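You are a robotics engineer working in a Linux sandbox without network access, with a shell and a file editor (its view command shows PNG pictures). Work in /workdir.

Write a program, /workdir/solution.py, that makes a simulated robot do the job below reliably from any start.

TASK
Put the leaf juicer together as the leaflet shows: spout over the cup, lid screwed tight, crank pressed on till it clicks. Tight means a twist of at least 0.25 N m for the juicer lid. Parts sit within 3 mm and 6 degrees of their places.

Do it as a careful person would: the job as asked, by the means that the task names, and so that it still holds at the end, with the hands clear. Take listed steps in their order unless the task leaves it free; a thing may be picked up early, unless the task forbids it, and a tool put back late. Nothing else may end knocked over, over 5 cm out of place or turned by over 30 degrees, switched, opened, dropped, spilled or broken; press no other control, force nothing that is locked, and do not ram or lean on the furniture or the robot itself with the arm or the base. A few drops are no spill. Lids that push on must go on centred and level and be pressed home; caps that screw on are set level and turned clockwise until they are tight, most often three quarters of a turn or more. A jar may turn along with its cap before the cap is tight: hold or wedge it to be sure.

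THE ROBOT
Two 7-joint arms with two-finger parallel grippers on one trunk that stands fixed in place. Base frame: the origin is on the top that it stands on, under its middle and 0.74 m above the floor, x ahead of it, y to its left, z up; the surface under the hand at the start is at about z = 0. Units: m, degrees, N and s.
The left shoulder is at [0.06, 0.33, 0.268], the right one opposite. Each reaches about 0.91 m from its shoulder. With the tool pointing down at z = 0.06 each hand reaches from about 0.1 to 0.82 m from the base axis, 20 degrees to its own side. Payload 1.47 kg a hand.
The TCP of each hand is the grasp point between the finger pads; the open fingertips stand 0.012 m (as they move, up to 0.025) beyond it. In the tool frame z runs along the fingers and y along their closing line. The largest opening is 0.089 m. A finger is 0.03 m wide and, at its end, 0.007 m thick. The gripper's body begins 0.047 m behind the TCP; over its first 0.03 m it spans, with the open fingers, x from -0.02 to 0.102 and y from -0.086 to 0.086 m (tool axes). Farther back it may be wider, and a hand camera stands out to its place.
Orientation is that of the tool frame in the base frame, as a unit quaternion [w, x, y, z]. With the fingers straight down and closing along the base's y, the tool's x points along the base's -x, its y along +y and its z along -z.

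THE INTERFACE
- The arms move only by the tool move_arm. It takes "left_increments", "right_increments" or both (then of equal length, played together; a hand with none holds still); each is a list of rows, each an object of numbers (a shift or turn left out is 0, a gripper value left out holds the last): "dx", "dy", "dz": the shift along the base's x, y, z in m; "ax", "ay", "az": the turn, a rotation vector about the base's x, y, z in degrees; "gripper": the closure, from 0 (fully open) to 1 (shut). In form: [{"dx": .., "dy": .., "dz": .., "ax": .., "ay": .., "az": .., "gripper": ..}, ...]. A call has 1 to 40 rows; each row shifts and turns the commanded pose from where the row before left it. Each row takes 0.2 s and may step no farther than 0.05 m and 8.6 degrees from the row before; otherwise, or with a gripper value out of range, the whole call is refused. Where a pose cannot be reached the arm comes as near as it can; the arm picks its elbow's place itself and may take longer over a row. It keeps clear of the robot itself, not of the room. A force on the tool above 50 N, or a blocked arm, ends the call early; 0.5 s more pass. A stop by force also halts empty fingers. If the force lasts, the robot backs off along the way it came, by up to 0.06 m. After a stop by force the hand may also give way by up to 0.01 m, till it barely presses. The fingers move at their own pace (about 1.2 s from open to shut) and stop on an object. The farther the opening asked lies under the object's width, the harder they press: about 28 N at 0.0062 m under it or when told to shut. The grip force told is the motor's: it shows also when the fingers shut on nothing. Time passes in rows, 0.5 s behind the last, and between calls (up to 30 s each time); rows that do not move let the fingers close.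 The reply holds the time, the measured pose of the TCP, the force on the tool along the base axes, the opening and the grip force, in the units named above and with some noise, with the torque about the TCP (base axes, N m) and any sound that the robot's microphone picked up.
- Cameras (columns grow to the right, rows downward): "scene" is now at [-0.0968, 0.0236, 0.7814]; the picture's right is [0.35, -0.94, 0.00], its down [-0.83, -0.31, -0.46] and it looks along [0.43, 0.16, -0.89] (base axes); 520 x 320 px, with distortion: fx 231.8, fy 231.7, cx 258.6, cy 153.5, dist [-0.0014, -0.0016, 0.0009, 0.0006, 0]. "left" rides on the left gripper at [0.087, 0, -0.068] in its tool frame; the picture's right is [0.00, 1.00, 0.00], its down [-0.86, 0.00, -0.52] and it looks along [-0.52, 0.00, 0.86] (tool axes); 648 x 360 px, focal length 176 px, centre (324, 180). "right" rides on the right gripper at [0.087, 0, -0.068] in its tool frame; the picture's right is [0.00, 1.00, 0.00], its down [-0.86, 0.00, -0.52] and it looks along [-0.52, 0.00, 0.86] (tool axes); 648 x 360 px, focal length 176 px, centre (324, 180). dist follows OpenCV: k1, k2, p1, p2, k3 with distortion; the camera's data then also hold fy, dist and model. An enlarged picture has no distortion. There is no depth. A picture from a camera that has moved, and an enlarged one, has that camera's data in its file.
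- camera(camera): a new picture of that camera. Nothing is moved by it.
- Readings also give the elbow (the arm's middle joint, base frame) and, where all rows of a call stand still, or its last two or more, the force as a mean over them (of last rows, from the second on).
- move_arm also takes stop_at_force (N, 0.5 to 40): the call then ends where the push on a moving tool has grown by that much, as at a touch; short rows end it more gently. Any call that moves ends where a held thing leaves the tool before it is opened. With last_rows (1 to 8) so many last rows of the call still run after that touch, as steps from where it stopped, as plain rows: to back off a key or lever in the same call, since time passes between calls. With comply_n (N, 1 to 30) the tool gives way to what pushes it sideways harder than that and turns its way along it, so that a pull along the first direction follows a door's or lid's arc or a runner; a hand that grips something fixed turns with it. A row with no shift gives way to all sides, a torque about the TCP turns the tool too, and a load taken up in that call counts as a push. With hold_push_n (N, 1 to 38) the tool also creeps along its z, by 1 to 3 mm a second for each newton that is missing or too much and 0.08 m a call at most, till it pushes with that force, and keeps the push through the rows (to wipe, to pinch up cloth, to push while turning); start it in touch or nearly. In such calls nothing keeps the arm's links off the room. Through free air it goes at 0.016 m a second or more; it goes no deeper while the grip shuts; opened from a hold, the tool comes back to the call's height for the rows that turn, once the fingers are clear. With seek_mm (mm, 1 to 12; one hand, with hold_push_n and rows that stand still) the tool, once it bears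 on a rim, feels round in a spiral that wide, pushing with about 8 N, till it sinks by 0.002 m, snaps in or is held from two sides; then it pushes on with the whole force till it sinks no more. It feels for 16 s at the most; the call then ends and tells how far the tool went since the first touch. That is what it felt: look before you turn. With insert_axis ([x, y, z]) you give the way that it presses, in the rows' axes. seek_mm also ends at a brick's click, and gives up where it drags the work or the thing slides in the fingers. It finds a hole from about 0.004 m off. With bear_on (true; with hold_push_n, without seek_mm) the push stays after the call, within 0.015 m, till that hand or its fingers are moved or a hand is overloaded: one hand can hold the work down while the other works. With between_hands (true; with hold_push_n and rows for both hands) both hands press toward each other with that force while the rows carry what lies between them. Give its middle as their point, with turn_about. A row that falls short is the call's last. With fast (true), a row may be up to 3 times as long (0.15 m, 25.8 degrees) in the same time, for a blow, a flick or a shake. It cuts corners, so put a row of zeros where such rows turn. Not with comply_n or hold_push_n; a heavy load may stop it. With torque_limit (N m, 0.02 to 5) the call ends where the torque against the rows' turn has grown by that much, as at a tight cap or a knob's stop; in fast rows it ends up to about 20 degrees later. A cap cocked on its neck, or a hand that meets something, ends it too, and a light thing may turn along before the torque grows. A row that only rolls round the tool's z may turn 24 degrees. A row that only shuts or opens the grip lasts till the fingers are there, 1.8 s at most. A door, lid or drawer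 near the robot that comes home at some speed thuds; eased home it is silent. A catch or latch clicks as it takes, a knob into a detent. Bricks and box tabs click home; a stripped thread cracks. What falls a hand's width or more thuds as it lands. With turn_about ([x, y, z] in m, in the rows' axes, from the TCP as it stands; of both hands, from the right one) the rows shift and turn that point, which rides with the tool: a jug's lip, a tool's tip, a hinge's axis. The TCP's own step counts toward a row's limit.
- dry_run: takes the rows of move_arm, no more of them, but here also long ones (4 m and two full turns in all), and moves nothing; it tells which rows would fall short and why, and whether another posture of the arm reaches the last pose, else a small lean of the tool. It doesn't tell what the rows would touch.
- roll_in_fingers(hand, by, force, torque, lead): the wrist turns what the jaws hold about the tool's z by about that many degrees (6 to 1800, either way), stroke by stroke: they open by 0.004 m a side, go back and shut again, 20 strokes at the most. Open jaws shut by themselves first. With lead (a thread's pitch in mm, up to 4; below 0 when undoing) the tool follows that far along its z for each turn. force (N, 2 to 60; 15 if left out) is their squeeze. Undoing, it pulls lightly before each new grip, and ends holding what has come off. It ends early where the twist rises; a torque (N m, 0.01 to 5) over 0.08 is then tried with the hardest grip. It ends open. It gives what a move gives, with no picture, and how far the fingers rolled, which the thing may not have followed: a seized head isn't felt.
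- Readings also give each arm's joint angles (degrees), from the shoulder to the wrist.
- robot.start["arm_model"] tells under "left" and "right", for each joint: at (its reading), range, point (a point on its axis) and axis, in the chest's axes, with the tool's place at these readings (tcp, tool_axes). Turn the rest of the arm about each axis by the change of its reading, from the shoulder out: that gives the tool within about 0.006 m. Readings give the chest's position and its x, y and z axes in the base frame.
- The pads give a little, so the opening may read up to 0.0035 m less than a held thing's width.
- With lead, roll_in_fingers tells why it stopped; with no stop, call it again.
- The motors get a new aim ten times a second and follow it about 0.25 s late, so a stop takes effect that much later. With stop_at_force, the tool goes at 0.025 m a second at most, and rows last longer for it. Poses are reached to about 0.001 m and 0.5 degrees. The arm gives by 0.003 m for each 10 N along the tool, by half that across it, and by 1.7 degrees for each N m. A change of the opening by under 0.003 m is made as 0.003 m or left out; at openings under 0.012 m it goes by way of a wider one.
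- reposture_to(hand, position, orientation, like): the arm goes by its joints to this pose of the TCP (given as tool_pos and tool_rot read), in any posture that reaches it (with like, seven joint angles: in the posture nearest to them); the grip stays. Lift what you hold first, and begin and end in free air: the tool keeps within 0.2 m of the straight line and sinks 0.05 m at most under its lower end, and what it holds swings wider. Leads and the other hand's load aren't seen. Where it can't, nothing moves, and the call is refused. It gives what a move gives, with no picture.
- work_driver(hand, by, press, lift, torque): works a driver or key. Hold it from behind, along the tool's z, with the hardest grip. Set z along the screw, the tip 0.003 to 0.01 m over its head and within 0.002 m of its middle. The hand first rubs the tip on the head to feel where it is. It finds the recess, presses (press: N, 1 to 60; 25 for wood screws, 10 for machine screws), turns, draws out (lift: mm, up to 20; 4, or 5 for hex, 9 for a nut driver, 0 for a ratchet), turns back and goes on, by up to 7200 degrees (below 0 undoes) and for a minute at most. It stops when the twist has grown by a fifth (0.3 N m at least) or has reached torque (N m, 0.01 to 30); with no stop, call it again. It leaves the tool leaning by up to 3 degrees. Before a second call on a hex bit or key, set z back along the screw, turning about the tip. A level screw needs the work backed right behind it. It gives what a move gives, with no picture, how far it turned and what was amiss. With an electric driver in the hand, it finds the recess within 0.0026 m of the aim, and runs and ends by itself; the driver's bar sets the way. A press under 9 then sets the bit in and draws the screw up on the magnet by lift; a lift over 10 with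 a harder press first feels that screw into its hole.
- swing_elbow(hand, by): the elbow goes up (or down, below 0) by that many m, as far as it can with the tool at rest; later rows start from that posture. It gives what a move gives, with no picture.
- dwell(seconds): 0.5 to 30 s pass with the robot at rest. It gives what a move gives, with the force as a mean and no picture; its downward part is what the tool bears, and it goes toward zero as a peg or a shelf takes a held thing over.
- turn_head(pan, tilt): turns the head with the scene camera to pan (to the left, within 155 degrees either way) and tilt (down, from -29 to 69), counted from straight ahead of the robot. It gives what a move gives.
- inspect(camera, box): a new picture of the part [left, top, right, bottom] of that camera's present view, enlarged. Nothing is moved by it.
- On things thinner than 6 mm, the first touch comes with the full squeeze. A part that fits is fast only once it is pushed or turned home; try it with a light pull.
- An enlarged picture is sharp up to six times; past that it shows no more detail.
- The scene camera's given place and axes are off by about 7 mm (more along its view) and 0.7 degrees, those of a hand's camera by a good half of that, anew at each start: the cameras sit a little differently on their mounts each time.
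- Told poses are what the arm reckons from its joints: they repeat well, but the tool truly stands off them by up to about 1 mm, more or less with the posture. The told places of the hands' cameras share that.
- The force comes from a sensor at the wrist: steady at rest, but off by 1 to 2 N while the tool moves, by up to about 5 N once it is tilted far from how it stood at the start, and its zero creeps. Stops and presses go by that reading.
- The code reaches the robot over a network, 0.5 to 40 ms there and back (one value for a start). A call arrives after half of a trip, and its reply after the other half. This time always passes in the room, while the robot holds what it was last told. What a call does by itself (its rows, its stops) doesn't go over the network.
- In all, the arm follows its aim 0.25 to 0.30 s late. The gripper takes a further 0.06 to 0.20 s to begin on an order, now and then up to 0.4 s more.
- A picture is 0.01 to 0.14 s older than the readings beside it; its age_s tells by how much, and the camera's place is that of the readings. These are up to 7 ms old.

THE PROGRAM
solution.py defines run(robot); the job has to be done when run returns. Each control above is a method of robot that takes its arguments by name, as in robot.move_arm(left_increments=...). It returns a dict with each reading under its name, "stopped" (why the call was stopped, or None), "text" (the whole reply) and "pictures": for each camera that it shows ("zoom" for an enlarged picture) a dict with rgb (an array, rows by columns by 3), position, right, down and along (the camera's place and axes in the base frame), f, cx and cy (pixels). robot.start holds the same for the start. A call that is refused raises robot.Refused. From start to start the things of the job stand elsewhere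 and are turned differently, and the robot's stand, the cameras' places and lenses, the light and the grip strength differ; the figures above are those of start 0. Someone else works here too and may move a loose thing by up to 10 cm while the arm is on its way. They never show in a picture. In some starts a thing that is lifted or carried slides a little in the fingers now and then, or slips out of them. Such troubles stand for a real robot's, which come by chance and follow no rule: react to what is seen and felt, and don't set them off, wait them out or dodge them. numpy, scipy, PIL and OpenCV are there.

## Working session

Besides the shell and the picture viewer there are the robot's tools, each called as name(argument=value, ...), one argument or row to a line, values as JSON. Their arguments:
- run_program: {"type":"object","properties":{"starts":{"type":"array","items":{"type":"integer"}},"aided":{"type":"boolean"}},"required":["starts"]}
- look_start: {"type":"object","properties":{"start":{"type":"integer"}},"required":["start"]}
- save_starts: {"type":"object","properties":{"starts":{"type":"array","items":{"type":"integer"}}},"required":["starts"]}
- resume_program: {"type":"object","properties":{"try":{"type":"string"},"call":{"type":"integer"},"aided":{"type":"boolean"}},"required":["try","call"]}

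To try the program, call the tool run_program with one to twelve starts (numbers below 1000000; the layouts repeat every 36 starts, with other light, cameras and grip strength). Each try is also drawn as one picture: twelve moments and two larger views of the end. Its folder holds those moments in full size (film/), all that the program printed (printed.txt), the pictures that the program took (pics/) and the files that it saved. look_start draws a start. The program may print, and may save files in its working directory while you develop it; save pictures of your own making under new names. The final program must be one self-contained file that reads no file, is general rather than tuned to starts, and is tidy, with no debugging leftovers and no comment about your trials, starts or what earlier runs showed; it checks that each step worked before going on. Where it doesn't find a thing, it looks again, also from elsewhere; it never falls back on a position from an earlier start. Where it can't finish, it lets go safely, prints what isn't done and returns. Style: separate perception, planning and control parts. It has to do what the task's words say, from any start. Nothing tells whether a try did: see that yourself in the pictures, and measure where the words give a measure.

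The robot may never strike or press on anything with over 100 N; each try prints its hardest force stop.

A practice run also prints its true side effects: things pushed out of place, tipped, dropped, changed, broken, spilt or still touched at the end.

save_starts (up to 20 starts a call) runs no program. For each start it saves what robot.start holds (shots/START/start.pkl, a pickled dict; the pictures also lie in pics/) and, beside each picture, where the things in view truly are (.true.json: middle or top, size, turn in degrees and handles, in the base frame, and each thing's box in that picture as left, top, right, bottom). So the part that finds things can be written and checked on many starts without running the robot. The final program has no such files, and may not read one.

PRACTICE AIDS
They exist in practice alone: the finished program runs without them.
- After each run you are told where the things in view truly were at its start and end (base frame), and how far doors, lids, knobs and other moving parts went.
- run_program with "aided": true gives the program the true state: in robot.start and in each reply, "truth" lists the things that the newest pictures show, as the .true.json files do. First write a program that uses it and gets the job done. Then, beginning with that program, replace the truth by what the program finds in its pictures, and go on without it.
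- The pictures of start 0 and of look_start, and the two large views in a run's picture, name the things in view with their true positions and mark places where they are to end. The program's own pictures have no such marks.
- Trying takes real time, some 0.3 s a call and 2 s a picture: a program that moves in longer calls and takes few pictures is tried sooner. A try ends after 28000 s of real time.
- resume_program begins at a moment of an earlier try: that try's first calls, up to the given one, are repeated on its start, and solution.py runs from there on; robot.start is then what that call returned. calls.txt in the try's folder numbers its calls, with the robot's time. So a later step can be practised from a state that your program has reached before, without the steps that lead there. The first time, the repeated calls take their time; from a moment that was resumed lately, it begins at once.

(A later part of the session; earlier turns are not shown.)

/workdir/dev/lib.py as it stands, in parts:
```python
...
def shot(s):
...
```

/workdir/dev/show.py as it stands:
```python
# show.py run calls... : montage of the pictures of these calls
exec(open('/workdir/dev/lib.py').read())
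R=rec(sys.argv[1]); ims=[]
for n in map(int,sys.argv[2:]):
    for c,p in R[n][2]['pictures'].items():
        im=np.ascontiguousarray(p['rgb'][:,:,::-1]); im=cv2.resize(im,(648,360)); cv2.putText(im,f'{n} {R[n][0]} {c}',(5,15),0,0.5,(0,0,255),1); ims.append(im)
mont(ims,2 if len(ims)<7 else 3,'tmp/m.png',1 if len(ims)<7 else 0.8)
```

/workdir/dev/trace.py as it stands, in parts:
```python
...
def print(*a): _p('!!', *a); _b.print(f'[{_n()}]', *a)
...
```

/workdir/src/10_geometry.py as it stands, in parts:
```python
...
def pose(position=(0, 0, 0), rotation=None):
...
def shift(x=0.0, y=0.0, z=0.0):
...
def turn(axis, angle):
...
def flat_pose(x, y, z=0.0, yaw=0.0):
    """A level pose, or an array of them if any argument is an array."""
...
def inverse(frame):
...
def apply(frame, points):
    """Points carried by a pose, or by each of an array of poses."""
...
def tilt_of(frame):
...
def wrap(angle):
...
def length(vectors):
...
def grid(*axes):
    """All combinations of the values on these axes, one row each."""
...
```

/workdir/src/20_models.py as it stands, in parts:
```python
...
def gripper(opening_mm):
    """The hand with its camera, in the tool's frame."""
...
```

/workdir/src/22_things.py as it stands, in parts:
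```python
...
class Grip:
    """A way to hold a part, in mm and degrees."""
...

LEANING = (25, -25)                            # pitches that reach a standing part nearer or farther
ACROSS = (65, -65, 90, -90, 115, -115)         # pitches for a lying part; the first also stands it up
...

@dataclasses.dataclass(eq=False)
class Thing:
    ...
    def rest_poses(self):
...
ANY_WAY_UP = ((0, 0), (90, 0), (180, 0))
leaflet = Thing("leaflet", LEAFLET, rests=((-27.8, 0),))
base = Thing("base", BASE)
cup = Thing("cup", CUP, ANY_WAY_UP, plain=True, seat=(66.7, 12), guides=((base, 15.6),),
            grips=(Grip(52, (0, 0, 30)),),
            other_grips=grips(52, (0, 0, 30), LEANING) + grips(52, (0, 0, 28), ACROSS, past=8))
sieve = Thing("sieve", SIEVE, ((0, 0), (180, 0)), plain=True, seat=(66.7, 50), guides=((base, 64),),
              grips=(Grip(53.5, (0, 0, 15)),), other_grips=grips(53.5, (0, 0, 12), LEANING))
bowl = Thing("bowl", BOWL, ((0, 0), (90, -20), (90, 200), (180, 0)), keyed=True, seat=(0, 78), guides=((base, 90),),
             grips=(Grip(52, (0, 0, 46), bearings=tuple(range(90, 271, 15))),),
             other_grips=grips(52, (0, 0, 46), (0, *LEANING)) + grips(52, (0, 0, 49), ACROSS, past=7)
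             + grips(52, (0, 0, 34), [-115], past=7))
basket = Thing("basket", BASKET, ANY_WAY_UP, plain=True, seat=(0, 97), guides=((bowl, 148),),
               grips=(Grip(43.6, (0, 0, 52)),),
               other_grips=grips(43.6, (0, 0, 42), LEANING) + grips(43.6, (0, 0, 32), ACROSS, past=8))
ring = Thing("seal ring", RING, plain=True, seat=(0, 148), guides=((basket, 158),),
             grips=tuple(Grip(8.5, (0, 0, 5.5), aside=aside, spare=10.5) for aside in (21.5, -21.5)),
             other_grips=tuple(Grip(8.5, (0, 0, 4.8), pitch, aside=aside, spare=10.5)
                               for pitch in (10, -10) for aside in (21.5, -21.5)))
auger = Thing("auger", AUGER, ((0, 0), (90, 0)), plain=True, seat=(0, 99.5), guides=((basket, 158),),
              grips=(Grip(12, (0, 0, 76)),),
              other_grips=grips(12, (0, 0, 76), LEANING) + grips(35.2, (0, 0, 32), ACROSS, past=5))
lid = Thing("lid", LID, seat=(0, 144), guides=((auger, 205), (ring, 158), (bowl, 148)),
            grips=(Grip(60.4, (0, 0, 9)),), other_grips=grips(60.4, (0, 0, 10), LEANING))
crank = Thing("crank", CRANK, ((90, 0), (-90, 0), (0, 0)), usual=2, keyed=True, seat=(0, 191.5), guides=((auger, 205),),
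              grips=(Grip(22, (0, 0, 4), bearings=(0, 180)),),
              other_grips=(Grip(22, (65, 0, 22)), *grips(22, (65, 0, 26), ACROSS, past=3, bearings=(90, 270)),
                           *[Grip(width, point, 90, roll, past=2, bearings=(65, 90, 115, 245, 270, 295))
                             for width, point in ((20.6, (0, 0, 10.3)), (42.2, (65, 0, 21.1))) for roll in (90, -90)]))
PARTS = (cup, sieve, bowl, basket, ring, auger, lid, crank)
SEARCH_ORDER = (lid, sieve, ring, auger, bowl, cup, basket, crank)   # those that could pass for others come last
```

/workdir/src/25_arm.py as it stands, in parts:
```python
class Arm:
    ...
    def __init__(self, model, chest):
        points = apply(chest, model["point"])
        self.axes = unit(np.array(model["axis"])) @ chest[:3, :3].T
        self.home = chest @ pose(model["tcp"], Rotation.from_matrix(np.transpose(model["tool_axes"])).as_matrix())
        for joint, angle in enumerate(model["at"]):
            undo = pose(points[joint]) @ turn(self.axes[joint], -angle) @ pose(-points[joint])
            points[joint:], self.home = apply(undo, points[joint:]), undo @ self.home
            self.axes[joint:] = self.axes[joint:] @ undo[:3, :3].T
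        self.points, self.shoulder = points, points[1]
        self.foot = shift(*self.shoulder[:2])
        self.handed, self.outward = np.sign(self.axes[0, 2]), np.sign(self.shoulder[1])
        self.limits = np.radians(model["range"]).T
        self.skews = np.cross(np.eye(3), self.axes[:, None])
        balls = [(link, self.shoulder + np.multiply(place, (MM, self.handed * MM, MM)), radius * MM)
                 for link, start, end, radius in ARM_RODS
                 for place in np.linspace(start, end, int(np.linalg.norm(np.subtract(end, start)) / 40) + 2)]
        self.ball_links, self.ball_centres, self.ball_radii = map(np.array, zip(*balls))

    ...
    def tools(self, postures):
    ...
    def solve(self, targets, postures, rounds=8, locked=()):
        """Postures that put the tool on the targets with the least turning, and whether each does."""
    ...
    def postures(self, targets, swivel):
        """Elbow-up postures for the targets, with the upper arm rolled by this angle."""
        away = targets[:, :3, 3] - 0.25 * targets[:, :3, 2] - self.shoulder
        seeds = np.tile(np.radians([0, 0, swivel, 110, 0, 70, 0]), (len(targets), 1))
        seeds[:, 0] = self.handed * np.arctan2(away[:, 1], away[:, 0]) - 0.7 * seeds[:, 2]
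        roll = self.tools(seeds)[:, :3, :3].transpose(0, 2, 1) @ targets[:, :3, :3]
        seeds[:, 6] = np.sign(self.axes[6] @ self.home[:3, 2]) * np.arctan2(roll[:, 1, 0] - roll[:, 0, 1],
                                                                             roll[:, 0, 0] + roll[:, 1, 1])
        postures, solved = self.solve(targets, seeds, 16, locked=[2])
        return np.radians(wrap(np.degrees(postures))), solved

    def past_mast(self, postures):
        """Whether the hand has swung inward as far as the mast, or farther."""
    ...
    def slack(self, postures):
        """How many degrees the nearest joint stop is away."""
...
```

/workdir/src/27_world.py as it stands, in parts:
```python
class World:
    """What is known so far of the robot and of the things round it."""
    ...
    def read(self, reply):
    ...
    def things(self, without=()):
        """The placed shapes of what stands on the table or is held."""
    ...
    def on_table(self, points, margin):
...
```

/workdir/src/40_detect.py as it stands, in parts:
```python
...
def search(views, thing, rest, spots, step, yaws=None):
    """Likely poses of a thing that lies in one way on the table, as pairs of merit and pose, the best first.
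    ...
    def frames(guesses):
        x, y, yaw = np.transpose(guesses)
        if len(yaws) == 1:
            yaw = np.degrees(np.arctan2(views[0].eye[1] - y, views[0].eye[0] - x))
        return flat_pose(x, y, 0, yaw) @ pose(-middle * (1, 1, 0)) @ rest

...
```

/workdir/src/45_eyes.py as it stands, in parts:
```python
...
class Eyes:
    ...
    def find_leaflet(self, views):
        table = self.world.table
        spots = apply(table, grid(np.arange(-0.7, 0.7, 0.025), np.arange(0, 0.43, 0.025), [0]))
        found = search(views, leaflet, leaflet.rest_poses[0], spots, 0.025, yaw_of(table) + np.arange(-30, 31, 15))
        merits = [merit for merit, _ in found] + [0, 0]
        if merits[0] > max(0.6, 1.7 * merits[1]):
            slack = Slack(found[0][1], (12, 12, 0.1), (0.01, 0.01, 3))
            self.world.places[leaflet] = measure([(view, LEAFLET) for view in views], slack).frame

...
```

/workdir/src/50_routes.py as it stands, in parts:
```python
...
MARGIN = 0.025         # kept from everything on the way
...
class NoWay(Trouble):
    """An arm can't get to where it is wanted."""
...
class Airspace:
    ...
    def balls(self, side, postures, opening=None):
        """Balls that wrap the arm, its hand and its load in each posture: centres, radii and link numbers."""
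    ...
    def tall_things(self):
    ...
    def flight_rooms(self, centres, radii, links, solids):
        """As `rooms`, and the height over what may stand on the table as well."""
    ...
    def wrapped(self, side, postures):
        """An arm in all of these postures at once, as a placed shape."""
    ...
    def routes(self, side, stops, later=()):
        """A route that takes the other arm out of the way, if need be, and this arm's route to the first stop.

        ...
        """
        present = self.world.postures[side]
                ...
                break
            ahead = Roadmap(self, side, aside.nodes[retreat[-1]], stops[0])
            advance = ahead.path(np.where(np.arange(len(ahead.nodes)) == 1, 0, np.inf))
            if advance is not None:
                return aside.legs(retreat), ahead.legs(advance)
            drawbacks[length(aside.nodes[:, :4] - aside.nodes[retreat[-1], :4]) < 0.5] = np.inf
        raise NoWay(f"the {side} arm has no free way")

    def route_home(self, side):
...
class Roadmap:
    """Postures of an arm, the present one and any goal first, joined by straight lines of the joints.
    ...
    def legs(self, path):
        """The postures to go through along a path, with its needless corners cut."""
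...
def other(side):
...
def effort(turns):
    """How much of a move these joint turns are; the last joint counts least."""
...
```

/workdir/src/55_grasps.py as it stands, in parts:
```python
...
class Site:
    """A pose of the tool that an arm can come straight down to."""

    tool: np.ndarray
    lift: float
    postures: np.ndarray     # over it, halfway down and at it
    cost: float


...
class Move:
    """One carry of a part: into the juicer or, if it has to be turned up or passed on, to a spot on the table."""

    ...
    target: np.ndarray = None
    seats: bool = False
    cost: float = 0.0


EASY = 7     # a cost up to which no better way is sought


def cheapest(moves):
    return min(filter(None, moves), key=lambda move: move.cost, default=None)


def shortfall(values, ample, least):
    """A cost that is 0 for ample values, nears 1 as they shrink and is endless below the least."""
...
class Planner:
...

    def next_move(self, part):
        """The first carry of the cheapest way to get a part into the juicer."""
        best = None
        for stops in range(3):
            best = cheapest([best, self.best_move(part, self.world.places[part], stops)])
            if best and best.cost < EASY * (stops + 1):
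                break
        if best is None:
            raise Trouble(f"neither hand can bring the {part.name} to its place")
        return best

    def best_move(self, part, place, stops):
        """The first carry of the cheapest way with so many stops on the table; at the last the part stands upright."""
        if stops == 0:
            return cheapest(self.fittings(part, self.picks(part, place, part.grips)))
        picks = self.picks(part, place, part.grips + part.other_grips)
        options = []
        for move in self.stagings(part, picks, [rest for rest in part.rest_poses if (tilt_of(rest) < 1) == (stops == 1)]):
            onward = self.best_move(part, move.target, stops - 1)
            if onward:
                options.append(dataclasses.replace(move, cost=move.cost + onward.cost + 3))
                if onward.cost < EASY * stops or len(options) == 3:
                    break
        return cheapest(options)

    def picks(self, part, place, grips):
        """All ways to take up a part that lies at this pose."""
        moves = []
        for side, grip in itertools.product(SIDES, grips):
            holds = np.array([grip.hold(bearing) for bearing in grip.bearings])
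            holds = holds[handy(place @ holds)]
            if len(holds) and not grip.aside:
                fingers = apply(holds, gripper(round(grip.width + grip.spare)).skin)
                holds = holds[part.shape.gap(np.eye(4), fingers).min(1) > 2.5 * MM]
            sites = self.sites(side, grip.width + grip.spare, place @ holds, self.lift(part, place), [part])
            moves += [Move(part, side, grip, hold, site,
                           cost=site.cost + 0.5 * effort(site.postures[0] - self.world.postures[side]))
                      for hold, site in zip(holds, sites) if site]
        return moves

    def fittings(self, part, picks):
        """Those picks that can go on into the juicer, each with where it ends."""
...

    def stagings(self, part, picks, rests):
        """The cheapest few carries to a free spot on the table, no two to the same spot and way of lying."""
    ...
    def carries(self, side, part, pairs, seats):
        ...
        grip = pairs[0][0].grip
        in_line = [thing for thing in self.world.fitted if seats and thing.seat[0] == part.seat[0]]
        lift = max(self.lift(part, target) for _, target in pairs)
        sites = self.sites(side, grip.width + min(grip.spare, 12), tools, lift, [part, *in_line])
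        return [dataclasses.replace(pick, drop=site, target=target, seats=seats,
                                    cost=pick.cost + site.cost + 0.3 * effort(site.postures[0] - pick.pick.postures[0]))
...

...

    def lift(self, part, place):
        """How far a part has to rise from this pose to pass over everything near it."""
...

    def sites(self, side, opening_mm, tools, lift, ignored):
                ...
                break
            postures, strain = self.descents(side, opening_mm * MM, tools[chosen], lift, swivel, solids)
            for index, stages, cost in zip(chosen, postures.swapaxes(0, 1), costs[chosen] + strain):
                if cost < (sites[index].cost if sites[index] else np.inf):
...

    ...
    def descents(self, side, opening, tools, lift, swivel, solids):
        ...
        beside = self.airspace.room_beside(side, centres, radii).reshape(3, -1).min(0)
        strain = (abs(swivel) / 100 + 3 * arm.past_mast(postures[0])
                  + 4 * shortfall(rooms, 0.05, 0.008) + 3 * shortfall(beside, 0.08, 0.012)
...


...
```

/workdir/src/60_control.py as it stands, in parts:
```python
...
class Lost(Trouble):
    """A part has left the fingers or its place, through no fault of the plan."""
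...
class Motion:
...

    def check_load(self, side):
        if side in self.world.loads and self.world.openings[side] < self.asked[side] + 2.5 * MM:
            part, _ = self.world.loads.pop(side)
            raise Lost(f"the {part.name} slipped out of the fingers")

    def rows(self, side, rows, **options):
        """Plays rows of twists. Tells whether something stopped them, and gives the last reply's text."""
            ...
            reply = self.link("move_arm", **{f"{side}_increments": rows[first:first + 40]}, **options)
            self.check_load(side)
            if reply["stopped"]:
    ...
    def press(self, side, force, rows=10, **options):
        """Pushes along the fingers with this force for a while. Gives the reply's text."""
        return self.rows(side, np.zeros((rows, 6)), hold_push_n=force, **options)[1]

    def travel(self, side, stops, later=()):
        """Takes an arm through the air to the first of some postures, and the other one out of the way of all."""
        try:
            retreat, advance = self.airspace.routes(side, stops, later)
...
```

```bash
cd /workdir; python3 - <<'E'
def sub(f,a,b,n=1):
    s=open(f).read(); assert s.count(a)>=1,(f,a); open(f,'w').write(s.replace(a,b) if n==0 else s.replace(a,b,n))
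sub('src/40_detect.py','''        if len(yaws) == 1:
            yaw = np.degrees(np.arctan2(views[0].eye[1] - y, views[0].eye[0] - x))
''','')
sub('src/45_eyes.py','''np.arange(-0.7, 0.7, 0.025), np.arange(0, 0.43, 0.025), [0]))
        found = search(views, leaflet, leaflet.rest_poses[0], spots, 0.025,''','''np.arange(-0.7, 0.7, 0.04), np.arange(0, 0.43, 0.04), [0]))
        found = search(views, leaflet, leaflet.rest_poses[0], spots, 0.04,''')
s=open('src/22_things.py').read()
i=s.index('LEANING = '); k=s.index('@dataclasses.dataclass(eq=False)')
s=s[:i]+'''UPRIGHT = (0, 25, -25)                     # pitches for a standing part
STEEP = (45, 180, 155, -155, -135)         # for one that stands in a tight spot or on its head
ACROSS = (65, -65, 90, -90, 115, -115)     # for a lying part; the first also stands it up


def grips(width, point, pitches, **options):
    return tuple(Grip(width, point, pitch, **options) for pitch in pitches)


def end_grips(width, point, **options):
    """Ways to take a lying part by its two ends."""
    return tuple(Grip(width, point, 90, roll, **options) for roll in (90, -90))


'''+s[k:]
i=s.index('cup = Thing'); k=s.index('PARTS = ')
s=s[:i]+'''cup = Thing("cup", CUP, ANY_WAY_UP, plain=True, seat=(66.7, 12), guides=((base, 15.6),),
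            grips=grips(52, (0, 0, 30), UPRIGHT),
            other_grips=grips(52, (0, 0, 30), STEEP) + grips(52, (0, 0, 28), ACROSS, past=8)
            + end_grips(52, (0, 0, 26), past=6))
sieve = Thing("sieve", SIEVE, ANY_WAY_UP, plain=True, seat=(66.7, 50), guides=((base, 64),),
              grips=grips(53.5, (0, 0, 15), UPRIGHT),
              other_grips=grips(53.5, (0, 0, 14), STEEP) + grips(53.5, (0, 0, 10), [90, -90], past=8))
bowl = Thing("bowl", BOWL, ((0, 0), (90, -20), (90, 200), (180, 0)), keyed=True, seat=(0, 78), guides=((base, 90),),
             grips=grips(52, (0, 0, 46), UPRIGHT, bearings=tuple(range(90, 271, 15))),
             other_grips=grips(52, (0, 0, 46), UPRIGHT + STEEP) + grips(52, (0, 0, 49), ACROSS, past=7)
             + grips(52, (0, 0, 34), [-115], past=7))
basket = Thing("basket", BASKET, ANY_WAY_UP, plain=True, seat=(0, 97), guides=((bowl, 148),),
               grips=(Grip(43.6, (0, 0, 52)), *grips(43.6, (0, 0, 48), UPRIGHT[1:])),
               other_grips=grips(43.6, (0, 0, 30), STEEP) + grips(43.6, (0, 0, 32), ACROSS, past=8)
               + end_grips(61, (0, 0, 30.5), past=4))
ring = Thing("seal ring", RING, plain=True, seat=(0, 148), guides=((basket, 158),),
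             grips=tuple(Grip(8.5, (0, 0, 5.5), aside=aside, spare=10.5) for aside in (21.5, -21.5)),
             other_grips=tuple(Grip(8.5, (0, 0, 4.8), pitch, aside=aside, spare=10.5)
                               for pitch in (10, -10) for aside in (21.5, -21.5)))
auger = Thing("auger", AUGER, ((0, 0), (90, 0)), plain=True, seat=(0, 99.5), guides=((basket, 158),),
              grips=grips(12, (0, 0, 76), UPRIGHT),
              other_grips=grips(12, (0, 0, 76), [45]) + grips(35.2, (0, 0, 32), ACROSS, past=5))
lid = Thing("lid", LID, ((0, 0), (157, -90), (90, 90)), seat=(0, 144), guides=((auger, 205), (ring, 158), (bowl, 148)),
            grips=(Grip(60.4, (0, 0, 9)),),
            other_grips=grips(60.4, (0, 0, 11), UPRIGHT[1:] + STEEP) + grips(60.4, (0, 0, 7), [90, -90], past=8))
crank = Thing("crank", CRANK, ((90, 0), (-90, 0), (0, 0)), usual=2, keyed=True, seat=(0, 191.5), guides=((auger, 205),),
              grips=(Grip(22, (0, 0, 4), bearings=(0, 180)),),
              other_grips=(Grip(22, (65, 0, 22)), *grips(22, (65, 0, 26), ACROSS, past=3, bearings=(90, 270)),
                           *end_grips(20.6, (0, 0, 10.3), past=2, bearings=(65, 90, 115, 245, 270, 295)),
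                           *end_grips(42.2, (65, 0, 21.1), past=2, bearings=(65, 90, 115, 245, 270, 295))))
'''+s[k:]
open('src/22_things.py','w').write(s)
E
cat > tmp/q.py <<'E'
exec(open('/workdir/dev/lib.py').read())
st,tr=shot(0); w=World(st)
for side in SIDES:
    arm=w.arms[side]; print(side,np.degrees(arm.limits),arm.handed,arm.outward)
    for roll in (0,90,180,270):
        T=pose((0.4,0,0.28))@turn(Z_AXIS,-90*arm.outward)@turn(Y_AXIS,90)@turn(Z_AXIS,roll)
        for j5 in (-90,90):
          for sw in (0,40,-40):
            away=T[:3,3]-0.25*T[:3,2]-arm.shoulder
            seeds=np.radians([[0,0,sw,110,j5,80,0.]]); seeds[:,0]=arm.handed*np.arctan2(away[1],away[0])-0.7*seeds[:,2]
            r=arm.tools(seeds)[:,:3,:3].transpose(0,2,1)@T[None,:3,:3]
            seeds[:,6]=np.sign(arm.axes[6]@arm.home[:3,2])*np.arctan2(r[:,1,0]-r[:,0,1],r[:,0,0]+r[:,1,1])
            q,ok=arm.solve(T[None],seeds,16,locked=[2])
            if roll in(0,90): print(roll,T[:3,0],j5,sw,ok,wrap(np.degrees(q[0])).round(),arm.slack(np.radians(wrap(np.degrees(q)))))
E
python3 tmp/q.py
```

```text
left [[-175. -116. -175.   -3. -175.  -95. -175.]
 [ 175.  118.  175.  181.  175.  178.  175.]] -1.0 1.0
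0 [ 0. -0. -1.] -90 0 [ True] [ 16.  -3.   0. 146. 103.  80.  37.] [35.39]
0 [ 0. -0. -1.] -90 40 [ True] [-25.  -5.  40. 146. 104.  83.  37.] [35.26]
0 [ 0. -0. -1.] -90 -40 [ True] [ 56.  -5. -40. 145. 101.  78.  36.] [35.51]
0 [ 0. -0. -1.] 90 0 [ True] [ 16.  -3.   0. 146. 103.  80.  37.] [35.39]
0 [ 0. -0. -1.] 90 40 [ True] [-25.  -5.  40. 146. 104.  83.  37.] [35.26]
0 [ 0. -0. -1.] 90 -40 [ True] [ 56.  -5. -40. 145. 101.  78.  36.] [35.51]
90 [ 1.  0. -0.] -90 0 [ True] [ 16.  -3.   0. 146. 103.  80. -53.] [35.38]
90 [ 1.  0. -0.] -90 40 [ True] [-25.  -5.  40. 146. 104.  83. -53.] [35.25]
90 [ 1.  0. -0.] -90 -40 [ True] [ 56.  -5. -40. 146. 101.  78. -54.] [35.5]
90 [ 1.  0. -0.] 90 0 [ True] [ 16.  -3.   0. 146. 103.  80. -53.] [35.38]
90 [ 1.  0. -0.] 90 40 [ True] [-25.  -5.  40. 146. 104.  83. -53.] [35.25]
90 [ 1.  0. -0.] 90 -40 [ True] [ 56.  -5. -40. 146. 101.  78. -54.] [35.5]
right [[-175. -116. -175.   -3. -175.  -95. -175.]
 [ 175.  118.  175.  181.  175.  178.  175.]] 1.0 -1.0
0 [ 0.  0. -1.] -90 0 [ True] [ 16.  -3.   0. 146. 103.  80.  37.] [35.37]
0 [ 0.  0. -1.] -90 40 [ True] [-25.  -5.  40. 146. 104.  83.  37.] [35.23]
0 [ 0.  0. -1.] -90 -40 [ True] [ 56.  -5. -40. 146. 101.  78.  36.] [35.49]
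0 [ 0.  0. -1.] 90 0 [ True] [ 16.  -3.   0. 146. 103.  80.  37.] [35.37]
0 [ 0.  0. -1.] 90 40 [ True] [-25.  -5.  40. 146. 104.  83.  37.] [35.23]
0 [ 0.  0. -1.] 90 -40 [ True] [ 56.  -5. -40. 146. 101.  78.  36.] [35.49]
90 [-1.  0. -0.] -90 0 [ True] [ 16.  -3.   0. 146. 103.  80. 127.] [35.37]
90 [-1.  0. -0.] -90 40 [ True] [-25.  -5.  40. 146. 104.  83. 127.] [35.23]
90 [-1.  0. -0.] -90 -40 [ True] [ 56.  -5. -40. 146. 101.  78. 126.] [35.49]
90 [-1.  0. -0.] 90 0 [ True] [ 16.  -3.   0. 146. 103.  80. 127.] [35.37]
90 [-1.  0. -0.] 90 40 [ True] [-25.  -5.  40. 146. 104.  83. 127.] [35.23]
90 [-1.  0. -0.] 90 -40 [ True] [ 56.  -5. -40. 146. 101.  78. 126.] [35.49]
```

```bash
cd /workdir; dev/t 020_start11 268 288 170; python3 dev/show.py 020_start11 278 286; echo; for r in runs/019_start* runs/020_start*; do grep -h -A1 'touched' $r/trace.txt | grep -c . >/dev/null; done; cat runs/020_start1[0457]/trace.txt | grep -B3 -A0 'plan' | grep 'locate' | cut -c1-150 | head -70
```

```text
[269]   load auger agr 0.76 v0.8 d [ 0.2  0.2 -0.6] [ 0.2  0.1 -0.1] [ 292.1 -309.1  192.4] yaw -60 tilt 0.5
[273]   load auger agr 0.84 v0.8 d [-0.3 -0.3  0.2] [-0.2  0.3  0.1] [ 292.5 -309.6  162.4] yaw -60 tilt 0.3
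[273]   locate basket agr 0.80 v0.3 d [ 1.8 -1.5 -0.2] [0.  0.1 0. ] [ 294.1 -310.9   96.8] yaw -60 tilt 0.1
[276]   load auger agr 0.78 v0.8 d [-0.1  0.1  0.1] [ 0.1 -0.  -0. ] [ 294.2 -311.5  162.7] yaw -60 tilt 0.2
[276]   locate basket agr 0.85 v0.4 d [ 0.2 -0.3 -0.1] [0. 0. 0.] [ 294.4 -311.2   96.9] yaw -60 tilt 0.0
[279]   load auger agr 0.80 v0.8 d [-0.  -0.2  0.1] [-0.2 -0.1  0.1] [ 293.9 -311.3  162.6] yaw -60 tilt 0.4
[279]   locate basket agr 0.83 v0.4 d [-0.1  0.  -0. ] [-0. -0.  0.] [ 294.3 -311.2   97. ] yaw -60 tilt 0.0
[281]   touched 4.6 above target [ 295.2 -311.1  100.1] yaw -60 tilt 0.3
[286]   locate auger agr 0.65 v0.7 d [ 1.8  0.1 -0.2] [0.4 0.5 0. ] [ 293.9 -309.3   99.3] yaw -60 tilt 0.7
[286]   locate auger agr 0.94 v0.7 d [ 3.6 -2.1  0.2] [-0.7 -0.4  0. ] [ 295.7 -311.6   99.7] yaw -60 tilt 0.8
[286] !! Trouble: the auger sits askew.
[287] plan auger right pitch 0 seat cost 0.1 (0.1 0.0) 0.2s

[79]   locate cup agr 0.78 v0.8 d [ 0.4 -0.3 -0. ] [0.3 0.1 0. ] [187.6 209.3  12. ] yaw 90 tilt 0.3
[79]   locate cup agr 0.79 v0.8 d [ 0.4 -0.2 -0.1] [0.5 0.1 0. ] [187.6 209.4  11.9] yaw 90 tilt 0.5
[112]   locate sieve agr 0.84 v1.0 d [ 0.3 -0.1  0.1] [-0.1  0.  -0. ] [188.1 209.3  50.1] yaw 90 tilt 0.1
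[112]   locate sieve agr 0.86 v1.0 d [0.3 0.  0.2] [ 0.   0.1 -0. ] [188.1 209.4  50.2] yaw 90 tilt 0.1
[178]   locate bowl agr 0.91 v1.0 d [-0.6  0.6 -0.1] [ 0.  -0.  -0.1] [187.  275.5  77.9] yaw -90 tilt 0.0
[178]   locate bowl agr 0.91 v1.0 d [-0.7  0.8 -0.2] [ 0.1 -0.  -0.1] [186.9 275.7  77.8] yaw -90 tilt 0.1
[243]   locate basket agr 0.82 v0.8 d [-0.2  0.6 -0.3] [-0.4 -0.6 -0. ] [187.4 275.5  96.7] yaw 0 tilt 0.7
[243]   locate basket agr 0.86 v0.8 d [ 0.6  0.9 -0.3] [-0.1 -1.3  0. ] [188.2 275.8  96.7] yaw 0 tilt 1.3
[278]   locate seal ring agr 0.93 v0.8 d [-0.1  0.1  0. ] [ 0. -0.  0.] [186.2 275.8 148. ] yaw 90 tilt 0.1
[278]   locate seal ring agr 0.93 v0.9 d [-0.1  0.1  0. ] [0.1 0.  0. ] [186.2 275.8 148. ] yaw 90 tilt 0.1
[314]   locate auger agr 0.91 v0.7 d [ 0.8 -1.9  0.3] [-0.1 -0.2  0. ] [187.2 273.8  99.8] yaw -0 tilt 0.2
[402]   locate lid agr 0.86 v0.9 d [ 1.6 -0.2 -0.1] [-0.1  0.5 -6.7] [187.9 275.5 135.9] yaw -83 tilt 0.5
[402]   locate lid agr 0.86 v0.9 d [ 1.6 -0.2 -0.1] [-0.1  0.7 -6.5] [187.9 275.5 135.9] yaw -83 tilt 0.7
[102]   locate cup agr 0.59 v0.8 d [ 0.4  0.6 -0.1] [-0.   0.5 -0. ] [281.4 227.9  11.9] yaw 44 tilt 0.5
[102]   locate cup agr 0.67 v0.8 d [1.8 1.5 0.5] [ 0.7 -0.9  0. ] [282.9 228.7  12.5] yaw 44 tilt 1.1
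[137]   locate sieve agr 0.75 v1.0 d [-0.1 -0.3 -0.1] [-0.1  0.1  0. ] [280.4 225.8  49.9] yaw -135 tilt 0.2
[137]   locate sieve agr 0.80 v1.0 d [-0.3 -0.6  0.5] [-0.3  0.4  0. ] [280.2 225.6  50.5] yaw -135 tilt 0.5
[174]   locate bowl agr 0.81 v1.0 d [-0.7  0.2 -0.1] [ 0.3  0.2 -0. ] [326.  274.6  77.9] yaw -135 tilt 0.4
[174]   locate bowl agr 0.81 v1.0 d [-0.8  0.2 -0. ] [0.4 0.3 0.1] [325.8 274.6  78. ] yaw -135 tilt 0.5
[208]   locate basket agr 0.74 v0.8 d [-0.4  0.7 -0.5] [-0.1 -0.1  0. ] [326.3 275.1  96.5] yaw 135 tilt 0.1
[208]   locate basket agr 0.71 v0.8 d [-0.5  0.8 -0.2] [-0.2 -0.1 -0. ] [326.2 275.2  96.8] yaw 135 tilt 0.3
[244]   locate seal ring agr 0.87 v0.7 d [ 0.2  0.7 -0.2] [-0.1  0.   0. ] [326.8 275.1 147.8] yaw 150 tilt 0.1
[244]   locate seal ring agr 0.89 v0.7 d [ 0.2  0.7 -0.3] [-0.1  0.   0. ] [326.9 275.  147.7] yaw 150 tilt 0.2
[278]   locate auger agr 0.79 v0.7 d [-0.3  1.2 -0.1] [-0.1  0.  -0. ] [326.4 275.6  99.4] yaw 135 tilt 0.1
[278]   locate auger agr 0.82 v0.7 d [-0.4  1.6  0.3] [ 0.1  0.1 -0. ] [326.2 276.   99.8] yaw 135 tilt 0.1
[334]   locate lid agr 0.61 v0.9 d [ 1.4 -0.9 -0.5] [ 0.3 -0.3 -3.5] [328.1 273.4 135.5] yaw 160 tilt 0.5
[334]   locate lid agr 0.61 v0.9 d [ 1.5 -0.9 -0.8] [ 0.7 -0.6 -3.2] [328.1 273.5 135.2] yaw 161 tilt 0.9
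[72]   locate cup agr 0.74 v0.7 d [-0.2 -0.6 -0.3] [0.3 0.3 0. ] [ 339.  -285.    11.7] yaw 136 tilt 0.4
[72]   locate cup agr 0.76 v0.7 d [-0.4 -0.5 -0.4] [ 0.4  0.5 -0. ] [ 338.8 -284.9   11.6] yaw 136 tilt 0.7
[107]   locate sieve agr 0.80 v1.0 d [ 0.6  0.2 -0.2] [-0.2  0.   0. ] [ 339.6 -284.8   49.8] yaw -45 tilt 0.2
[107]   locate sieve agr 0.77 v1.0 d [0.7 0.1 0.1] [-0.4  0.   0. ] [ 339.7 -284.9   50.1] yaw -45 tilt 0.4
[144]   locate bowl agr 0.90 v1.0 d [0.2 0.2 0. ] [ 0.2 -0.3  0.1] [ 292.5 -238.3   78. ] yaw -45 tilt 0.4
[144]   locate bowl agr 0.89 v1.0 d [0.2 0.3 0. ] [ 0.2 -0.4  0. ] [ 292.5 -238.3   78. ] yaw -45 tilt 0.5
[224]   locate basket agr 0.74 v0.8 d [0.  0.2 0.1] [-0.1 -0.2  0. ] [ 292.3 -238.4   97.1] yaw 165 tilt 0.2
[224]   locate basket agr 0.78 v0.8 d [-1.7  0.4  0.6] [-0.   1.3 -0. ] [ 290.6 -238.2   97.6] yaw 165 tilt 1.3
[257]   locate seal ring agr 0.84 v0.7 d [0.1 1.6 0. ] [ 0.1 -0.1  0. ] [ 292.4 -237.   148. ] yaw 180 tilt 0.1
[257]   locate seal ring agr 0.82 v0.7 d [ 0.2  1.6 -0. ] [ 0.2 -0.2  0. ] [ 292.5 -237.   148. ] yaw 180 tilt 0.3
[291]   locate auger agr 0.85 v0.7 d [-0.4  0.1  0. ] [0.1 0.  0. ] [ 291.9 -238.5   99.5] yaw 165 tilt 0.1
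[291]   locate auger agr 0.86 v0.7 d [-0.6  0.1  0.3] [0.1 0.1 0. ] [ 291.7 -238.4   99.8] yaw 165 tilt 0.1
[337]   locate lid agr 0.68 v0.9 d [ 0.1  0.1 -0.3] [ 0.2 -0.4  0.5] [ 292.4 -238.5  135.7] yaw 124 tilt 0.4
[337]   locate lid agr 0.67 v0.9 d [ 0.1  0.1 -0.5] [ 0.3 -0.5  0.5] [ 292.4 -238.5  135.5] yaw 124 tilt 0.6
[73]   locate cup agr 0.70 v0.9 d [-0.2 -0.4  0.2] [ 0.4 -0.   0. ] [237.4  58.8  12.2] yaw 92 tilt 0.4
[73]   locate cup agr 0.70 v0.9 d [-0.1 -0.3  0.2] [ 0.5 -0.1  0. ] [237.4  58.9  12.2] yaw 92 tilt 0.5
[113]   locate sieve agr 0.81 v1.0 d [0.5 0.2 0.1] [-0.1  0.  -0. ] [238.6  59.   50.1] yaw 90 tilt 0.1
[113]   locate sieve agr 0.82 v1.0 d [0.5 0.3 0.3] [ 0.1  0.1 -0. ] [238.6  59.2  50.3] yaw 90 tilt 0.1
[161]   locate bowl agr 0.86 v1.0 d [0.3 0.4 0.1] [ 0.2 -0.1  0.2] [238.8 125.8  78.1] yaw -90 tilt 0.2
[161]   locate bowl agr 0.86 v1.0 d [0.3 0.5 0.2] [ 0.3 -0.2  0.2] [238.9 125.9  78.2] yaw -90 tilt 0.3
[195]   locate basket agr 0.79 v0.8 d [0.3 0.4 0.1] [-0.3 -0.1  0. ] [238.8 125.9  97.1] yaw 165 tilt 0.3
[195]   locate basket agr 0.79 v0.8 d [0.6 0.6 0. ] [-0.2 -0.4  0. ] [239.1 126.   97. ] yaw 165 tilt 0.5
[242]   locate seal ring agr 0.92 v0.8 d [-0.1  0.9 -0.5] [-0.2  0.1  0. ] [238.4 126.3 147.5] yaw 60 tilt 0.2
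[242]   locate seal ring agr 0.91 v0.8 d [-0.3  0.6 -1. ] [-0.8  0.2 -0. ] [238.2 126.1 147. ] yaw 60 tilt 0.8
[276]   locate auger agr 0.93 v0.7 d [ 0.   0.2 -0. ] [-0.1 -0.1  0. ] [238.5 125.7  99.5] yaw 60 tilt 0.1
[276]   locate auger agr 0.93 v0.7 d [ 0.   0.2 -0.1] [-0.1 -0.1  0. ] [238.5 125.7  99.4] yaw 60 tilt 0.1
[322]   locate lid agr 0.67 v0.9 d [-1.  -0.2 -0.1] [ 0.3  0.3 -4.8] [237.5 125.3 135.9] yaw -167 tilt 0.4
[322]   locate lid agr 0.65 v0.9 d [-1.1  0.2 -0. ] [ 3.5  0.9 -7.4] [237.4 125.7 136. ] yaw -169 tilt 3.6
```

View /workdir/tmp/m.png

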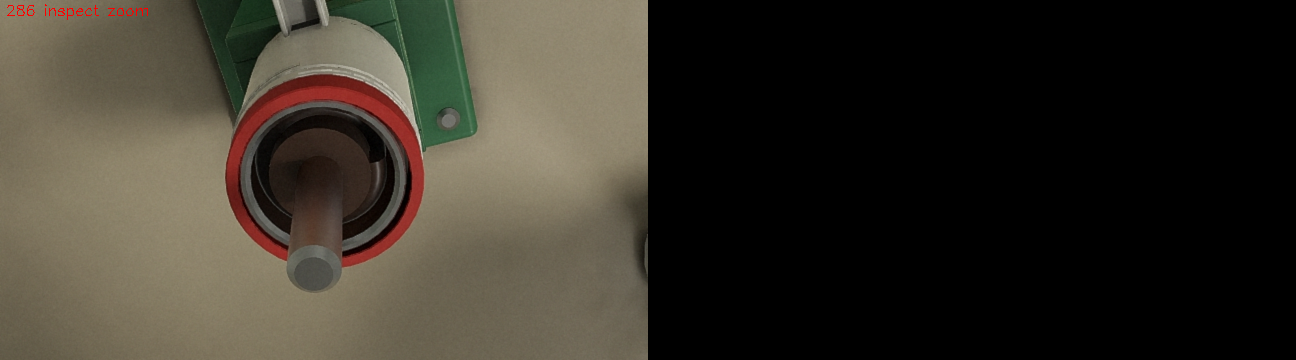

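```bash
cd /workdir; python3 - <<'E'
def sub(f,a,b,n=1):
    s=open(f).read(); assert s.count(a)>=1,(f,a); open(f,'w').write(s.replace(a,b) if n==0 else s.replace(a,b,n))
f='src/55_grasps.py'
sub(f,'''    """A pose of the tool that an arm can come straight down to."""

    tool: np.ndarray
    lift: float
    postures: np.ndarray     # over it, halfway down and at it
''','''    """A pose of the tool that an arm can come straight down to or, in the air, along its fingers."""

    tool: np.ndarray
    lift: float              # how far off the straight way begins
    postures: np.ndarray     # from there to the site
''')
sub(f,'''    seats: bool = False
    cost: float = 0.0


EASY = 7     # a cost up to which no better way is sought
''','''    seats: bool = False
    cost: float = 0.0
    giver: "Move" = None  # the other hand's move that brings the part, if it is taken over in the air

    @property
    def first(self):
        return self.giver or self


EASY = 7          # a cost up to which no better way is sought
BACK_OFF = 0.1    # how far apart the hands stand before and after they meet
''')
s=open(f).read()
i=s.index('    def next_move'); k=s.index('    def fittings')
s=s[:i]+'''    def next_move(self, part):
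        """The first carry of the cheapest way to get a part into the juicer."""
        best, place = None, self.world.places[part]
        for stops, passed in ((0, False), (1, False), (0, True), (1, True), (2, False)):
            best = cheapest([best, self.best_move(part, place, stops, passed)])
            if best and best.cost < EASY * (1 + stops + passed):
                break
        if best is None:
            raise OutOfReach(f"neither hand can bring the {part.name} to its place")
        return best

    def best_move(self, part, place, stops, passed=False):
        """The first carry of the cheapest way with so many stops on the table; at the last the part stands upright."""
        if passed and tilt_of(place) < 45:
            return None
        picks = self.picks(part, place, part.grips + part.other_grips if stops or passed else part.grips)
        if passed:
            picks = self.takeovers(part, picks)
        if stops == 0:
            return cheapest(self.fittings(part, picks))
        options = []
        for move in self.stagings(part, picks, [rest for rest in part.rest_poses if (tilt_of(rest) < 1) == (stops == 1)]):
            onward = self.best_move(part, move.target, stops - 1)
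            if onward:
                options.append(dataclasses.replace(move, cost=move.cost + onward.cost + 3))
                if onward.cost < EASY * stops or len(options) == 3:
                    break
        return cheapest(options)

    def picks(self, part, place, grips):
        """All ways to take up a part that lies at this pose."""
        moves, ignored = [], [part, *self.in_line(part, place)]
        for grip in grips:
            holds = np.array([grip.hold(bearing) for bearing in grip.bearings])
            holds = holds[handy(place @ holds)]
            if len(holds) and not grip.aside:
                fingers = apply(holds, gripper(round(grip.width + grip.spare)).skin)
                holds = holds[part.shape.gap(np.eye(4), fingers).min(1) > 2.5 * MM]
            for side in SIDES if len(holds) else ():
                sites = self.sites(side, grip.width + grip.spare, place @ holds, self.lift(part, place), ignored)
                moves += [Move(part, side, grip, hold, site,
                               cost=site.cost + 0.5 * effort(site.postures[0] - self.world.postures[side]))
                          for hold, site in zip(holds, sites) if site]
        return moves

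    def takeovers(self, part, picks):
        """For the picks of a part that isn't upright, how the other hand can take it by its top in the air."""
        grip, moves = part.grips[0], []
        holds = np.array([grip.hold(bearing) for bearing in grip.bearings])
        hands = apply(holds, gripper(round(WIDEST / MM)).skin)
        meetings = {side: list(filter(None, self.midair_sites(side, self.meeting_poses(side)))) for side in SIDES if picks}
        for (giver, _), alike in itertools.groupby(picks, lambda pick: (pick.side, pick.grip)):
            pick, taker = cheapest(alike), other(giver)
            rooms = gripper(round(pick.grip.width)).gap(pick.hold, hands).min(1)
            for hold in holds[rooms > max(4 * MM, rooms.max() - 0.5 * MM)][:2] if meetings[taker] else ():
                tools = np.array([site.tool for site in meetings[taker]]) @ inverse(hold) @ pick.hold
                moves.append(cheapest(
                    Move(part, taker, grip, hold, taking, giver=dataclasses.replace(pick, drop=giving),
                         cost=pick.cost + giving.cost + taking.cost + 3)
                    for taking, giving in zip(meetings[taker], self.midair_sites(giver, tools)) if giving))
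        return sorted(filter(None, moves), key=lambda move: move.side)

    def meeting_poses(self, side):
        """Poses of a tool high over the table in which it points level toward the other arm's side."""
        x, y, z, heading, roll = grid([0.25, 0.38, 0.5], np.linspace(-0.3, 0.3, 5), [0.22, 0.3], [-30, 0, 30], range(0, 360, 90)).T
        tools = (flat_pose(x, y, z, heading - 90 * self.world.arms[side].outward) @ turn(Y_AXIS, 90)
                 @ flat_pose(0, 0, 0, roll))
        return tools[self.world.on_table(tools[:, :3, 3], 0.15)]

'''+s[k:]
s=s.replace('''        in_line = [thing for thing in self.world.fitted if seats and thing.seat[0] == part.seat[0]]
        lift = max(self.lift(part, target) for _, target in pairs)
        sites = self.sites(side, grip.width + min(grip.spare, 12), tools, lift, [part, *in_line])
''','''        lift = max(self.lift(part, target) for _, target in pairs)
        sites = self.sites(side, grip.width + min(grip.spare, 12), tools, lift, [part, *self.in_line(part, pairs[0][1])])
''')
s=s.replace('''    def lift(self, part, place):''','''    def in_line(self, part, place):
        """The fitted parts that a part at this pose is in or on."""
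        middle = apply(place, part.shape.middle)
        return [thing for thing in self.world.fitted if length((self.world.places[thing][:3, 3] - middle)[:2]) < 0.036]

    def lift(self, part, place):''')
i=s.index('        strain = (abs(swivel)')
s=s[:i]+'''        costs = (abs(swivel) / 100 + 3 * arm.past_mast(postures[0]) + strain(arm, postures)
                 + 4 * shortfall(rooms, 0.05, 0.008) + 3 * shortfall(beside, 0.08, 0.012))
        return postures, np.where(solved.all(0), costs, np.inf)

    def midair_sites(self, side, tools):
        """For each tool pose in the air a site, or None where the arm can't get there."""
        arm = self.world.arms[side]
        stages = [arm.postures(tools @ shift(z=-BACK_OFF), 0)]
        stages.append(arm.solve(tools, stages[0][0]))
        postures, solved = map(np.array, zip(*stages))
        rooms = self.airspace.flight_rooms(*self.airspace.balls(side, postures.reshape(-1, 7), WIDEST),
                                           self.airspace.tall_things()).min(1).reshape(2, -1).min(0)
        costs = strain(arm, postures) + 4 * shortfall(rooms, 0.06, MARGIN) + 4 * tools[:, 2, 3]
        return [Site(tool, BACK_OFF, stages, cost) if cost < np.inf else None
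                for tool, stages, cost in zip(tools, postures.swapaxes(0, 1), np.where(solved.all(0), costs, np.inf))]

    def free_roll(self, side, longest):
        """The ends of a span of turns about the fingers, from the present pose, in which the hand meets nothing."""
        world, angles = self.world, np.arange(-longest, longest + 1, 10)
        arm = world.arms[side]
        postures = world.postures[side] + np.radians(angles)[:, None] * arm.roll_turn
        solids = (world.things(without=[base, *PARTS]) + [(WALLS, world.table)]
                  + [self.airspace.wrapped(other(side), world.postures[other(side)][None])])
        rooms = self.airspace.rooms(*self.airspace.balls(side, postures), solids).min(1)
        blocked = angles[(rooms < min(0.015, rooms[angles == 0][0] - MM)) | (arm.slack(postures) < 12)]
        low = blocked[blocked < 0].max(initial=-longest - 10) + 10
        high = blocked[blocked > 0].min(initial=longest + 10) - 10
        span = min(longest, high - low)
        start = np.clip(-span / 2, low, high - span)
        return start, start + span


def strain(arm, postures):
    """How hard some stages of postures are on the arm: near a stop, stretched out, or with a straight wrist."""
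    return (2 * shortfall(arm.slack(postures).min(0), 20, 2) + 3 * shortfall(np.degrees(postures[..., 3]).min(0), 60, 25)
            + shortfall(abs(np.degrees(postures[..., 5])).min(0), 20, 5))


def handy(tools):
    """Whether the fingers point down or slant, closing level, with the camera not underneath."""
    return (tools[:, 2, 2] < -0.35) & (abs(tools[:, 2, 1]) < 0.15) & (tools[:, 2, 0] > -0.5)
'''
s=s.replace('postures, strain = self.descents','postures, hardship = self.descents').replace('costs[chosen] + strain):','costs[chosen] + hardship):')
s=s.replace('''@dataclasses.dataclass
class Site:''','''class OutOfReach(Trouble):
    """No way is known to get a part from where it lies into the juicer."""


@dataclasses.dataclass
class Site:''')
open(f,'w').write(s)
f='src/25_arm.py'
sub(f,'''        self.limits =''','''        self.roll_turn = np.sign(self.axes[6] @ self.home[:3, 2]) * np.eye(7)[6]   # rolls the tool about its z
        self.limits =''')
sub(f,'''        seeds[:, 6] = np.sign(self.axes[6] @ self.home[:3, 2]) * np.arctan2(roll[:, 1, 0] - roll[:, 0, 1],
                                                                             roll[:, 0, 0] + roll[:, 1, 1])
''','''        seeds += np.arctan2(roll[:, 1, 0] - roll[:, 0, 1], roll[:, 0, 0] + roll[:, 1, 1])[:, None] * self.roll_turn
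''')
f='src/50_routes.py'
sub(f,'''            ahead = Roadmap(self, side, aside.nodes[retreat[-1]], stops[0])
            advance = ahead.path(np.where(np.arange(len(ahead.nodes)) == 1, 0, np.inf))
            if advance is not None:
                return aside.legs(retreat), ahead.legs(advance)
            drawbacks[length(aside.nodes[:, :4] - aside.nodes[retreat[-1], :4]) < 0.5] = np.inf
        raise NoWay(f"the {side} arm has no free way")
''','''            try:
                return aside.legs(retreat), self.route(side, stops[0], aside.nodes[retreat[-1]])
            except NoWay:
                drawbacks[length(aside.nodes[:, :4] - aside.nodes[retreat[-1], :4]) < 0.5] = np.inf
        raise NoWay(f"the {side} arm has no free way")

    def route(self, side, goal, beside):
        """An arm's route to a posture while the other arm stands in the posture `beside`."""
        roadmap = Roadmap(self, side, beside, goal)
        path = roadmap.path(np.where(np.arange(len(roadmap.nodes)) == 1, 0, np.inf))
        if path is None:
            raise NoWay(f"the {side} arm has no free way")
        return roadmap.legs(path)
''')
f='src/60_control.py'
sub(f,'''    def check_load(self, side):
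        if side in self.world.loads and self.world.openings[side] < self.asked[side] + 2.5 * MM:
            part, _ = self.world.loads.pop(side)
            raise Lost(f"the {part.name} slipped out of the fingers")
''','''    def grasp(self, side, grip):
        """Shuts the fingers hard. Tells whether they stopped on something as wide as this grip."""
        self.fingers(side, (grip.width - 10) * MM)
        return -4.5 < self.world.openings[side] / MM - grip.width < 3

    def check_loads(self):
        for side, (part, _) in self.world.loads.items():
            if self.world.openings[side] < self.asked[side] + 2.5 * MM:
                del self.world.loads[side]
                raise Lost(f"the {part.name} slipped out of the fingers")
''')
sub(f,'self.check_load(side)','self.check_loads()',0)
sub(f,'''        """Pushes along the fingers with this force for a while. Gives the reply's text."""
        return self.rows(side, np.zeros((rows, 6)), hold_push_n=force, **options)[1]
''','''        """Pushes along the fingers with this force for a while. Gives the reply's text."""
        return self.rows(side, np.zeros((rows, 6)), hold_push_n=force, **options)[1]

    def feel_for_hole(self, side):
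        self.press(side, 8, seek_mm=3, insert_axis=[0, 0, -1])
''')
E
grep -n "check_load\|seek_mm" src/*.py
```

```text
src/60_control.py:47:    def check_loads(self):
src/60_control.py:59:            self.check_loads()
src/60_control.py:96:        self.press(side, 8, seek_mm=3, insert_axis=[0, 0, -1])
src/60_control.py:119:            self.check_loads()
src/70_job.py:163:        self.motion.check_load(side)
src/70_job.py:248:                self.motion.press(side, 8, seek_mm=3)
```

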